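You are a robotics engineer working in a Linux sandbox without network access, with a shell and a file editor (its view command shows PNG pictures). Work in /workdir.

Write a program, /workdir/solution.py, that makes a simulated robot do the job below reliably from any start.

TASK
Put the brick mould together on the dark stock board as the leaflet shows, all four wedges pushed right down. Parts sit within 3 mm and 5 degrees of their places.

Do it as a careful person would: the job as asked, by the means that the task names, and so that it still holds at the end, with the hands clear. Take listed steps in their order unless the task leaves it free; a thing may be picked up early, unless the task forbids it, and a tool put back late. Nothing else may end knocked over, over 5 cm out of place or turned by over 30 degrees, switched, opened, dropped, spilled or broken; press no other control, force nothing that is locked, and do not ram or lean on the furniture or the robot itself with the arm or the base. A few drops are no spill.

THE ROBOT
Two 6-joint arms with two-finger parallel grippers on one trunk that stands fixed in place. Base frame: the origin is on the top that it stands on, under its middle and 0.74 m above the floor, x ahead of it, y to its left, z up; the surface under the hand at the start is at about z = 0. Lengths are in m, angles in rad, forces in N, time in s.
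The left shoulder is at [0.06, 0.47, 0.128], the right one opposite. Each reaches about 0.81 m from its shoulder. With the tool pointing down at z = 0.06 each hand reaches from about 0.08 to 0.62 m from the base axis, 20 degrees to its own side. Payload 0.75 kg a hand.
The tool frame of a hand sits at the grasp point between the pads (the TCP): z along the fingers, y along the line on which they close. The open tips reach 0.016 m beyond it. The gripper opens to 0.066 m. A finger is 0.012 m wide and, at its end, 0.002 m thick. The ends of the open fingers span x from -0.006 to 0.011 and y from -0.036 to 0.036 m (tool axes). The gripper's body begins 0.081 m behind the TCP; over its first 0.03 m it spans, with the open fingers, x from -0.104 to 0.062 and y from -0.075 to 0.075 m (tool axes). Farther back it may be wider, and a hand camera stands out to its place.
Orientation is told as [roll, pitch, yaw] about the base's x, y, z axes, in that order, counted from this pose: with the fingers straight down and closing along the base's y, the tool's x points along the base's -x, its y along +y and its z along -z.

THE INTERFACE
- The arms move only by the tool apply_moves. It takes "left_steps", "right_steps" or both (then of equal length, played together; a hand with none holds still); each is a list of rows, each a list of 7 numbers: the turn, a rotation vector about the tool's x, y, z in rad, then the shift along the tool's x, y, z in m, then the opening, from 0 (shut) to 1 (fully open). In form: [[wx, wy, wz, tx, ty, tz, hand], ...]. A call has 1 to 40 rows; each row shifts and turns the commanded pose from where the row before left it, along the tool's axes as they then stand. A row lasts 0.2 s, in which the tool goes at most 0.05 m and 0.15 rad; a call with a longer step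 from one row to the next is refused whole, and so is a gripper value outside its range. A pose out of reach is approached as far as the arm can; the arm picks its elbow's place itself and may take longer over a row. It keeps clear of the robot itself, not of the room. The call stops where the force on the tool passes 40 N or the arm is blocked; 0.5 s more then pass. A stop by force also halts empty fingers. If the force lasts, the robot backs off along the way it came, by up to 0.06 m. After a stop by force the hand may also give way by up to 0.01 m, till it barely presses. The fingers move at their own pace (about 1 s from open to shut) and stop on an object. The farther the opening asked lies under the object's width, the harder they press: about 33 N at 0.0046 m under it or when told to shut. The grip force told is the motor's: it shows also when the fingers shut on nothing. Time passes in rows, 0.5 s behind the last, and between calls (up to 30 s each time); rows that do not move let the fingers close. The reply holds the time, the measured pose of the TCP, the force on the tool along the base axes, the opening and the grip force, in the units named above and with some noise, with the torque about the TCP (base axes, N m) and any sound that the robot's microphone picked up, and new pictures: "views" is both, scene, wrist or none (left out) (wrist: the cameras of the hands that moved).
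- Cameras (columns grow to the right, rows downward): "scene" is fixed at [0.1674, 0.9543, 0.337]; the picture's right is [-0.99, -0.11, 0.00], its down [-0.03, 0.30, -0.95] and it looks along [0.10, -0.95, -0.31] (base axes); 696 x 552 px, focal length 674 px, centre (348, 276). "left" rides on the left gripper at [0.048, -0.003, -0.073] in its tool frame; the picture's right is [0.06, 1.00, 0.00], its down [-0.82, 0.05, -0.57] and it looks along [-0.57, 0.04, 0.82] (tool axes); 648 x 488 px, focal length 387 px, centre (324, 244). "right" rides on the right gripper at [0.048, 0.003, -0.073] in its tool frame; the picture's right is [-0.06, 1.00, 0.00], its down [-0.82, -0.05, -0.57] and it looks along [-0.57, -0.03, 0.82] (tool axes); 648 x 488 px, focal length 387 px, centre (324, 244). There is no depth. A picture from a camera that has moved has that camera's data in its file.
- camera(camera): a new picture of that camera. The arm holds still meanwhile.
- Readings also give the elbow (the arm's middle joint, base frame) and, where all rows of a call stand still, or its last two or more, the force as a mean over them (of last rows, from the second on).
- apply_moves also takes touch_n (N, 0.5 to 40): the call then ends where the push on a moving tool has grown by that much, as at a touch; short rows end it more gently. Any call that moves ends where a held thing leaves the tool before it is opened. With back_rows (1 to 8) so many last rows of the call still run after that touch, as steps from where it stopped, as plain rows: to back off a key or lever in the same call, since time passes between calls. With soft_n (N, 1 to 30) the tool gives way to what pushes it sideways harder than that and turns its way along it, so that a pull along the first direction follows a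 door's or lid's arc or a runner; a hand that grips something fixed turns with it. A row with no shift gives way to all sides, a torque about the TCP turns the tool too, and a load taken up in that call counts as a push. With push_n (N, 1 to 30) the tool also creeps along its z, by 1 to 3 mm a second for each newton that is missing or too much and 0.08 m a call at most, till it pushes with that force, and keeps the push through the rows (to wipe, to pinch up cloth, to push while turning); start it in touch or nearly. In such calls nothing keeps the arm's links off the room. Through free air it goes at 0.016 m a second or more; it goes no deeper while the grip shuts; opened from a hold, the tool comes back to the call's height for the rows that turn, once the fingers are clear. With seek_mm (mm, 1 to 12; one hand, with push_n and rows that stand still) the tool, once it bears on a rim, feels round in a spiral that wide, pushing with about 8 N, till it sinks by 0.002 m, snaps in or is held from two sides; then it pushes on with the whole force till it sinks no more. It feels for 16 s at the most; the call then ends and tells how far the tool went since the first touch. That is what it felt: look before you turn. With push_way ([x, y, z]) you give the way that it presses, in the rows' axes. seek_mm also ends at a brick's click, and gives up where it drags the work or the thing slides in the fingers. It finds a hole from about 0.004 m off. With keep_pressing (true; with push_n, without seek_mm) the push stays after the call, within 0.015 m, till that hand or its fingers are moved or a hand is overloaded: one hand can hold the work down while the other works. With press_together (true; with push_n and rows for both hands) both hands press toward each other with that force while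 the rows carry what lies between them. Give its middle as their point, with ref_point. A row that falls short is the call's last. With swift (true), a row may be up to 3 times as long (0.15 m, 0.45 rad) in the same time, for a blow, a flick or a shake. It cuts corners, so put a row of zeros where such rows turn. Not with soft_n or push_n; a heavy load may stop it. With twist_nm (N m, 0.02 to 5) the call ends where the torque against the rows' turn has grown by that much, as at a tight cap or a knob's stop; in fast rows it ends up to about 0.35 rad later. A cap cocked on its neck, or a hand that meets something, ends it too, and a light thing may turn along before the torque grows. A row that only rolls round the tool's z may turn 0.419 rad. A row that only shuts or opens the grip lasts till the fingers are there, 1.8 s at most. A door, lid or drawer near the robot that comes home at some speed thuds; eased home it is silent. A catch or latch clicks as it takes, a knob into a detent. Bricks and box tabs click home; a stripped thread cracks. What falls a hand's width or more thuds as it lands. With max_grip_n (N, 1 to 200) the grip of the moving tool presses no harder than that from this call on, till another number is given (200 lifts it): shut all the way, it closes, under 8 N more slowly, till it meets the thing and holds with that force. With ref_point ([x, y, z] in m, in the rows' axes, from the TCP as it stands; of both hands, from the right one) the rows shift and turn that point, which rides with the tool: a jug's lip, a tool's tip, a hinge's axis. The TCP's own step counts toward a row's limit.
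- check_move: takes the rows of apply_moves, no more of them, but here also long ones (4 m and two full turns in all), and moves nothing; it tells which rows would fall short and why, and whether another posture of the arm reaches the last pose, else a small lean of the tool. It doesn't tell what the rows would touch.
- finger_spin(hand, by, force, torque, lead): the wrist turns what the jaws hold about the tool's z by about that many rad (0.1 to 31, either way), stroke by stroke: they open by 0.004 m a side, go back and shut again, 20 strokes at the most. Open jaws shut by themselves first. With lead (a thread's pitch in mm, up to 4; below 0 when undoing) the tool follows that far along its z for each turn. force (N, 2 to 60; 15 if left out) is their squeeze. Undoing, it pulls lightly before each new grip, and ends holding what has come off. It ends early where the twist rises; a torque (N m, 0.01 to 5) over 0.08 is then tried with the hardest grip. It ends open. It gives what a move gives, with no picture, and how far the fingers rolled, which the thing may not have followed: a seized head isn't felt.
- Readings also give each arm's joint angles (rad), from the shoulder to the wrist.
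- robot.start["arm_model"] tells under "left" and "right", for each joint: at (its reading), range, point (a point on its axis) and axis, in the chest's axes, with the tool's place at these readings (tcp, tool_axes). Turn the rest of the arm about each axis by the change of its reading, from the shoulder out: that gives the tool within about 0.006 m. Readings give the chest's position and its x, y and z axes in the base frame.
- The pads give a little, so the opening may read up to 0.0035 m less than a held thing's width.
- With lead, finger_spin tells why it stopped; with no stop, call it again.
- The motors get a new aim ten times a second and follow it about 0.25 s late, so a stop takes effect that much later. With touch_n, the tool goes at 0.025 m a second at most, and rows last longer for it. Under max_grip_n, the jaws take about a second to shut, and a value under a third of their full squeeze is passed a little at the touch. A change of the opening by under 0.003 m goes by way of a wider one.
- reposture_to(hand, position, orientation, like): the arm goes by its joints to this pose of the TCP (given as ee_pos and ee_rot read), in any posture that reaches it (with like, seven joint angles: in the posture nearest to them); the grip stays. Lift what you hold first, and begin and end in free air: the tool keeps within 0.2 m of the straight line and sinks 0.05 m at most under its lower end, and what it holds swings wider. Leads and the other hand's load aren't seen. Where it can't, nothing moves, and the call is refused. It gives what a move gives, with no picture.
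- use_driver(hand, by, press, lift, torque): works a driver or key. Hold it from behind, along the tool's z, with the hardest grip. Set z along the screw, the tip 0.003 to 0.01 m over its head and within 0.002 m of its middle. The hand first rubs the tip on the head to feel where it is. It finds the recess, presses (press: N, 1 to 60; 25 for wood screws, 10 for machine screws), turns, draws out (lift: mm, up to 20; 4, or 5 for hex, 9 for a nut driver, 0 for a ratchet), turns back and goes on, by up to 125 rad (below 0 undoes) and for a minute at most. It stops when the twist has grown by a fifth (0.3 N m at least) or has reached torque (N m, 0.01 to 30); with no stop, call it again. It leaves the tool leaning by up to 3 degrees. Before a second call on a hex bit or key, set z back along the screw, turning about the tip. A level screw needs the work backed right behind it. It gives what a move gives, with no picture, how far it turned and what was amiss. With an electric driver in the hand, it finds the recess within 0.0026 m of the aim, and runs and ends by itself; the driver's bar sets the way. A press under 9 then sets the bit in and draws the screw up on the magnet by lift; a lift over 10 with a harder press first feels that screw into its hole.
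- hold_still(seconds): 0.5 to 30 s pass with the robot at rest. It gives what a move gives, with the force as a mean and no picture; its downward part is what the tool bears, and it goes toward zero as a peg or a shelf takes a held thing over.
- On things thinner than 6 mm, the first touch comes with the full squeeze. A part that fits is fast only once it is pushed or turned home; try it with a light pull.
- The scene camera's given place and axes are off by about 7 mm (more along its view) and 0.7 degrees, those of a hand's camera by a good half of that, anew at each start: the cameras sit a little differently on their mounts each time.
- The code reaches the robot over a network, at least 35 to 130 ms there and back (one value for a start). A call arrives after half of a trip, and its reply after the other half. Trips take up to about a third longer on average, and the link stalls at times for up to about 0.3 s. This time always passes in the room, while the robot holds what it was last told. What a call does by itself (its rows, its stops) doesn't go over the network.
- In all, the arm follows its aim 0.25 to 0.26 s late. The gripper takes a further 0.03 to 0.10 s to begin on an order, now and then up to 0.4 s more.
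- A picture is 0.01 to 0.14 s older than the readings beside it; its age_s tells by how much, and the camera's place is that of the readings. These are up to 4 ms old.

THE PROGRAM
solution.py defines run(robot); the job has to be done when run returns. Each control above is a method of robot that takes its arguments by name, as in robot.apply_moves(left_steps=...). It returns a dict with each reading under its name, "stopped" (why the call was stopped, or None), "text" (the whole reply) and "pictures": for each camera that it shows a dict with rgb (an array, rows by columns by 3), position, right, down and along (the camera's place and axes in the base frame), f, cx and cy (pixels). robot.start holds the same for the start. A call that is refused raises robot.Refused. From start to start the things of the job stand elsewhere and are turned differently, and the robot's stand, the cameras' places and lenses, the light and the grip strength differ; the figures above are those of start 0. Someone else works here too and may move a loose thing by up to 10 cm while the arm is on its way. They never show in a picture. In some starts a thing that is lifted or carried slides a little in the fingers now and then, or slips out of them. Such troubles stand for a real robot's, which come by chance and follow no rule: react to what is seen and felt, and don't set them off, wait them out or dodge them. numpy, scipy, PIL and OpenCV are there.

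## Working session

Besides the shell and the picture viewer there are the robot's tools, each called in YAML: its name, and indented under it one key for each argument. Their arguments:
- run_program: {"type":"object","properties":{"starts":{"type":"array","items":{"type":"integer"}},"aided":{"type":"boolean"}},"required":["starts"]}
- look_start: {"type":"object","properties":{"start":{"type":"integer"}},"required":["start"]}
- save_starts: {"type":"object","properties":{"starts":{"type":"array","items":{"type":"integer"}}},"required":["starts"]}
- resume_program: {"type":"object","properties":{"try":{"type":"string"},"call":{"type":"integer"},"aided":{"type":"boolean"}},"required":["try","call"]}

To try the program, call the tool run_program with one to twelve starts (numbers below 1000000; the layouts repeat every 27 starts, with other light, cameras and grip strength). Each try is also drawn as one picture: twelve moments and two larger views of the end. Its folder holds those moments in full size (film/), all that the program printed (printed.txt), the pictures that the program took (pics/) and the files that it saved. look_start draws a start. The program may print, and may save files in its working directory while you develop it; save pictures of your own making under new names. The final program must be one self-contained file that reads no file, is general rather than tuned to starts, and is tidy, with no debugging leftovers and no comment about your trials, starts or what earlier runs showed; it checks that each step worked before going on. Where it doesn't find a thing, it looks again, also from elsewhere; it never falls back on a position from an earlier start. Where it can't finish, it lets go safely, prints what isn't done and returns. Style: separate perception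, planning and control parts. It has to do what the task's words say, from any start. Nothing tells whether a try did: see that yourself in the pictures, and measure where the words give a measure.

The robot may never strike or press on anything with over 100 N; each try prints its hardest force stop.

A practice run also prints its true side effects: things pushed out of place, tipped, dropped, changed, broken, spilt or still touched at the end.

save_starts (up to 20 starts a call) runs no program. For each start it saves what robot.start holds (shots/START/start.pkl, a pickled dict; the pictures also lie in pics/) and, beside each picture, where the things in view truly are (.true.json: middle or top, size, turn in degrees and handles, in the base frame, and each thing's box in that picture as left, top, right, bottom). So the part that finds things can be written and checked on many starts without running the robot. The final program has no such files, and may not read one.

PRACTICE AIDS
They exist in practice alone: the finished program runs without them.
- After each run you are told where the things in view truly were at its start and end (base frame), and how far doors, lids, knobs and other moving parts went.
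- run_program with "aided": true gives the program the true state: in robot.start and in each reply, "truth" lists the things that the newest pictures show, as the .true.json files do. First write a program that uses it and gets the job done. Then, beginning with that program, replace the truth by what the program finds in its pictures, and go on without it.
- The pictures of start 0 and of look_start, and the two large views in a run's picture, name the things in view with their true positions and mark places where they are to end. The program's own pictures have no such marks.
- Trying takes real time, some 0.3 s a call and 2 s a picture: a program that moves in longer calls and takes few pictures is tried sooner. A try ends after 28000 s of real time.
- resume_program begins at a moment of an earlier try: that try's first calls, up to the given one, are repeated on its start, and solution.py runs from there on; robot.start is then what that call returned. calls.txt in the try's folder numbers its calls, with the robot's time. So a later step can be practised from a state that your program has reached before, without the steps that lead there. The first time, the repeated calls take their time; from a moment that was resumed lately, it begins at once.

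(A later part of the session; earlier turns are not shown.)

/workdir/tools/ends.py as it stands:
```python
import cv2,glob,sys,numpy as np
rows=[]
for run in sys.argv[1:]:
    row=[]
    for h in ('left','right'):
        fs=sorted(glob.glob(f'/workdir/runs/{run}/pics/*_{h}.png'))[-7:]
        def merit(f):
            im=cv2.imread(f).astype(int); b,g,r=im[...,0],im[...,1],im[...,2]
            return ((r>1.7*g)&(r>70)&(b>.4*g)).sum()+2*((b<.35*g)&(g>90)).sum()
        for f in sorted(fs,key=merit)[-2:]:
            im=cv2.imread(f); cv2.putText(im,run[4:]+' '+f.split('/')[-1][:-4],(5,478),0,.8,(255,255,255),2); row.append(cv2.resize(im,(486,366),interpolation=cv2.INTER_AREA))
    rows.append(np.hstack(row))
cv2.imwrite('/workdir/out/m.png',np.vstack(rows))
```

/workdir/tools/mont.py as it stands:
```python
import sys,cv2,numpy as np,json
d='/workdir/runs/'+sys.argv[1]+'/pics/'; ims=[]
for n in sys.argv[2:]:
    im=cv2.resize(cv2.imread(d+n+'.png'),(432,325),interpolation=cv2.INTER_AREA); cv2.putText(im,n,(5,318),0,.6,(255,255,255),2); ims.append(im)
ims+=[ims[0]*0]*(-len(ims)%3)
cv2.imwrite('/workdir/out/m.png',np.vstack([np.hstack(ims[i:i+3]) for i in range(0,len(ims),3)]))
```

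```bash
cd /workdir && cmp solution.py out/final_039.py && echo same && python3 tools/ends.py 040_start236 040_start239 && ls runs/040_start239/pics/*.png | xargs -n1 basename | sed 's/.png//' | tr '\n' ' '
```

```text
same
000_left 000_right 000_scene 001_left 001_right 002_left 002_right 004_left 004_right 005_left 005_right 007_left 007_right 008_left 008_right 010_left 010_right 015_left 017_left 025_left 029_left 029_right 031_left 031_right 043_left 043_right 047_left 050_left 057_left 061_left 061_right 063_left 063_right 075_left 075_right 079_right 081_right 088_right 092_left 092_right 094_left 094_right 102_left 102_right 107_right 110_right 116_right 120_left 120_right 122_left 122_right 128_left 128_right 139_left 139_right 143_left 145_left 148_left 148_right 150_left 150_right 151_left 151_right 152_left 152_right 153_left 153_right 154_left 154_right 155_left 155_right 160_left 162_left 165_left 165_right 166_left 166_right 167_left 167_right 168_left 168_right 170_left 170_right 171_left 171_right 172_left 172_right 176_left 178_left 181_left 181_right 182_left 182_right 183_left 183_right 184_left 184_right 185_left 185_right 187_left 187_right 188_left 188_right 192_left 194_left 200_left 205_left 205_right 207_left 207_right 212_left 212_right 223_left 223_right 226_right 228_right 235_right 239_left 239_right 241_left 241_right 249_left 249_right 252_left 254_left 261_left 265_left 265_right 267_left 267_right 275_left 275_right 279_right 281_right 287_right 290_left 290_right 292_left 292_right 295_left 295_right 303_left 303_right 306_left 308_left 314_left 318_left 318_right 320_left 320_right 323_left 323_right 330_left 330_right 334_right 336_right 342_right 345_left 345_right 347_left 347_right 351_left 351_right 359_left 359_right 362_left 364_left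 370_left 372_left 374_left 381_left 388_left 390_left 390_right 391_left 391_right 392_left 392_right 393_left 393_right 394_left 394_right 395_left 395_right 396_left 396_right 
```

View /workdir/out/m.png

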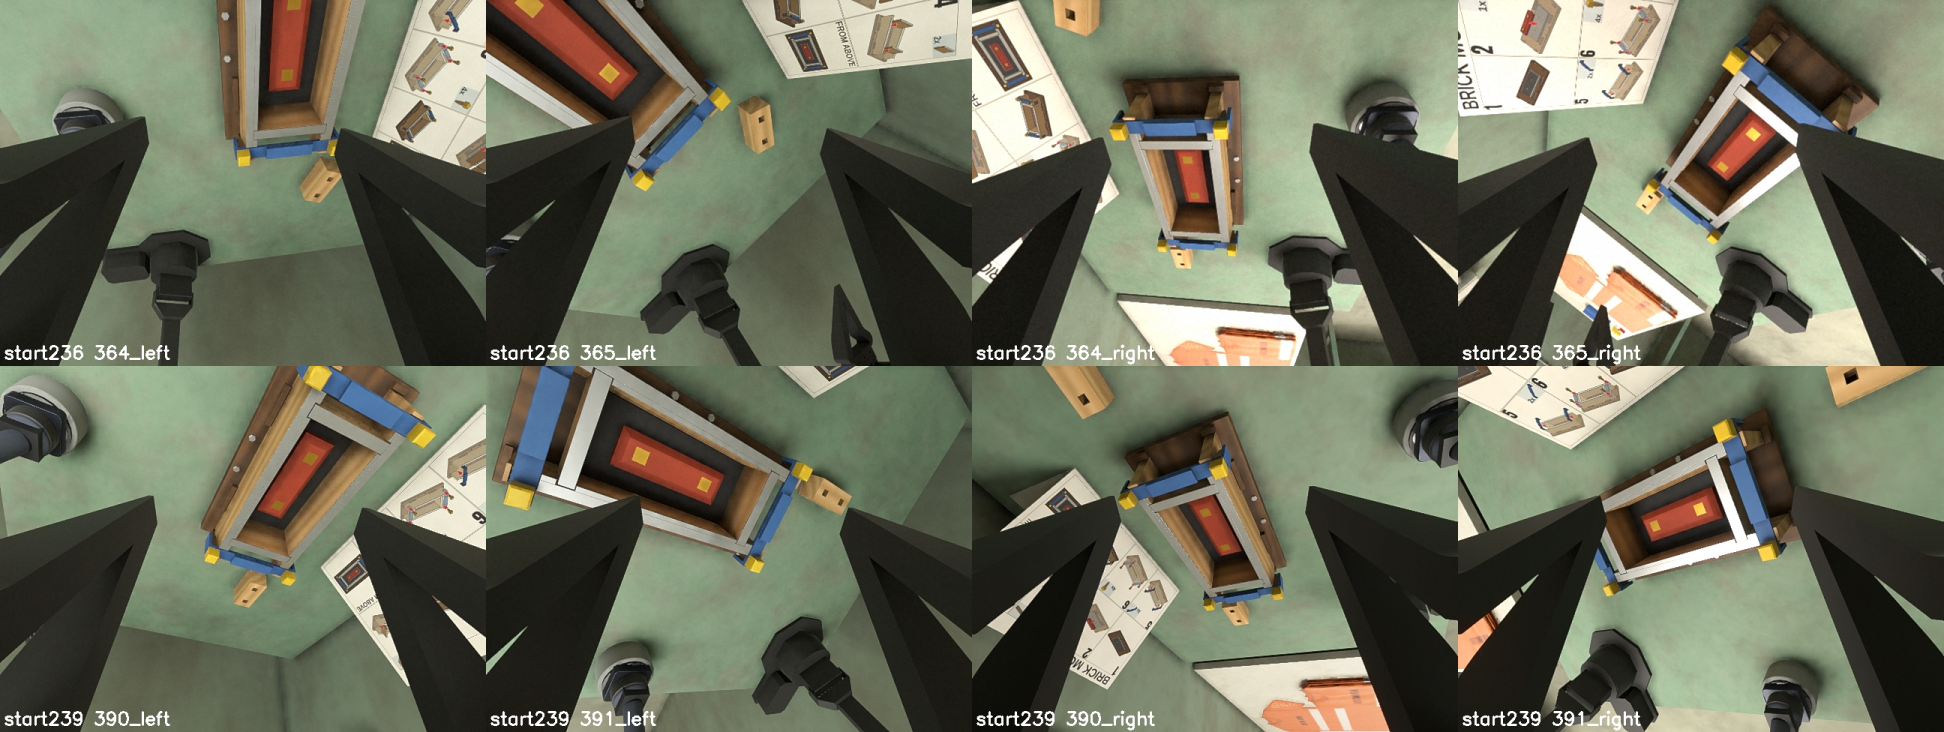

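View /workdir/runs/040_start239/film.png

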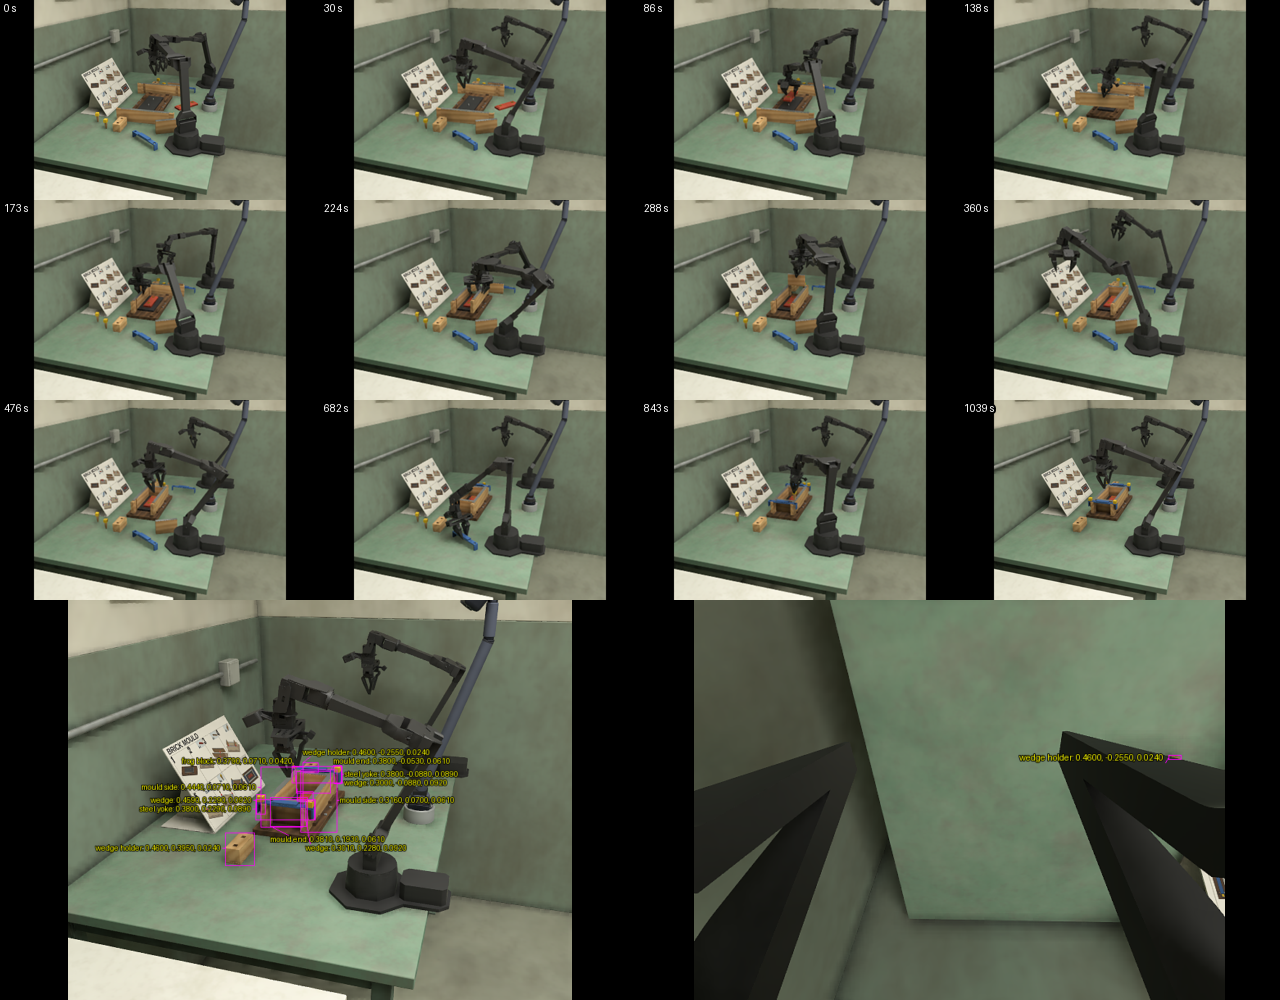

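```bash
cd /workdir && python3 tools/mont.py 040_start239 143_left 145_left 160_left 162_left 176_left 178_left 192_left 194_left 200_left
```

```text
(no output)
```

View /workdir/out/m.png

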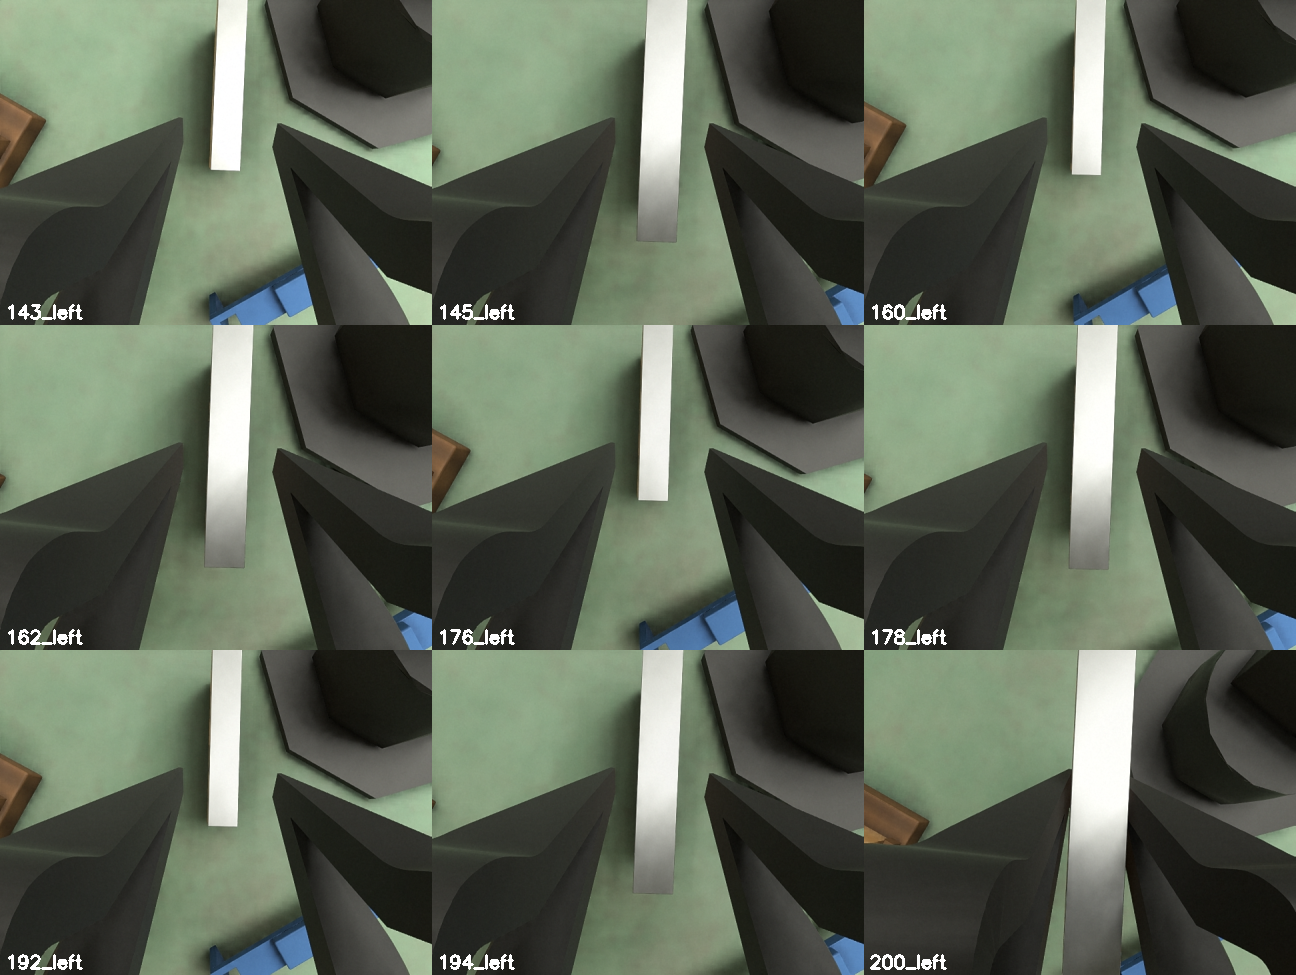

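```bash
cd /workdir && cmp solution.py runs/040_start241/solution.py && cmp solution.py runs/039_start231/solution.py && echo "identical to the tried file"; sed -n 1,24p solution.py; grep -nE "DEV|truth|open\(|pickle|sys\.|TODO|trial|earlier run" solution.py; grep -n "print(" solution.py; tail -4 solution.py; grep -c "left the tool" runs/039_*/printed.txt runs/040_*/printed.txt | grep -v ":0"
```

```text
identical to the tried file
"""Puts the brick mould together on its stock board.

The order is the leaflet's: frog block, sides, ends, yokes, wedges. Every pose is measured by
fitting solid models to the edges in the hand cameras' pictures; the board, which is bolted down,
also serves to calibrate the arms. The file has five parts: geometry, perception, planning,
control, and the job itself. Lengths are in metres unless a name or comment says millimetres.
"""
import collections
import contextlib
import copy
import functools
import itertools
import operator

import cv2
import numpy as np
from scipy.optimize import linear_sum_assignment
from scipy.spatial import ConvexHull, cKDTree
from scipy.spatial.transform import Rotation

# ======================================================================================
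# Geometry: poses, solids, the parts and their places, the arms' linkage
# ======================================================================================

2110:                print("Setback:", setback)
2117:        print("Not done, still to be put in: " + ", ".join(left) if left else "Done: the mould is together.")


def run(robot):
    Job(robot).run()
runs/039_start235/printed.txt:1
runs/040_start237/printed.txt:1
runs/040_start238/printed.txt:2
```

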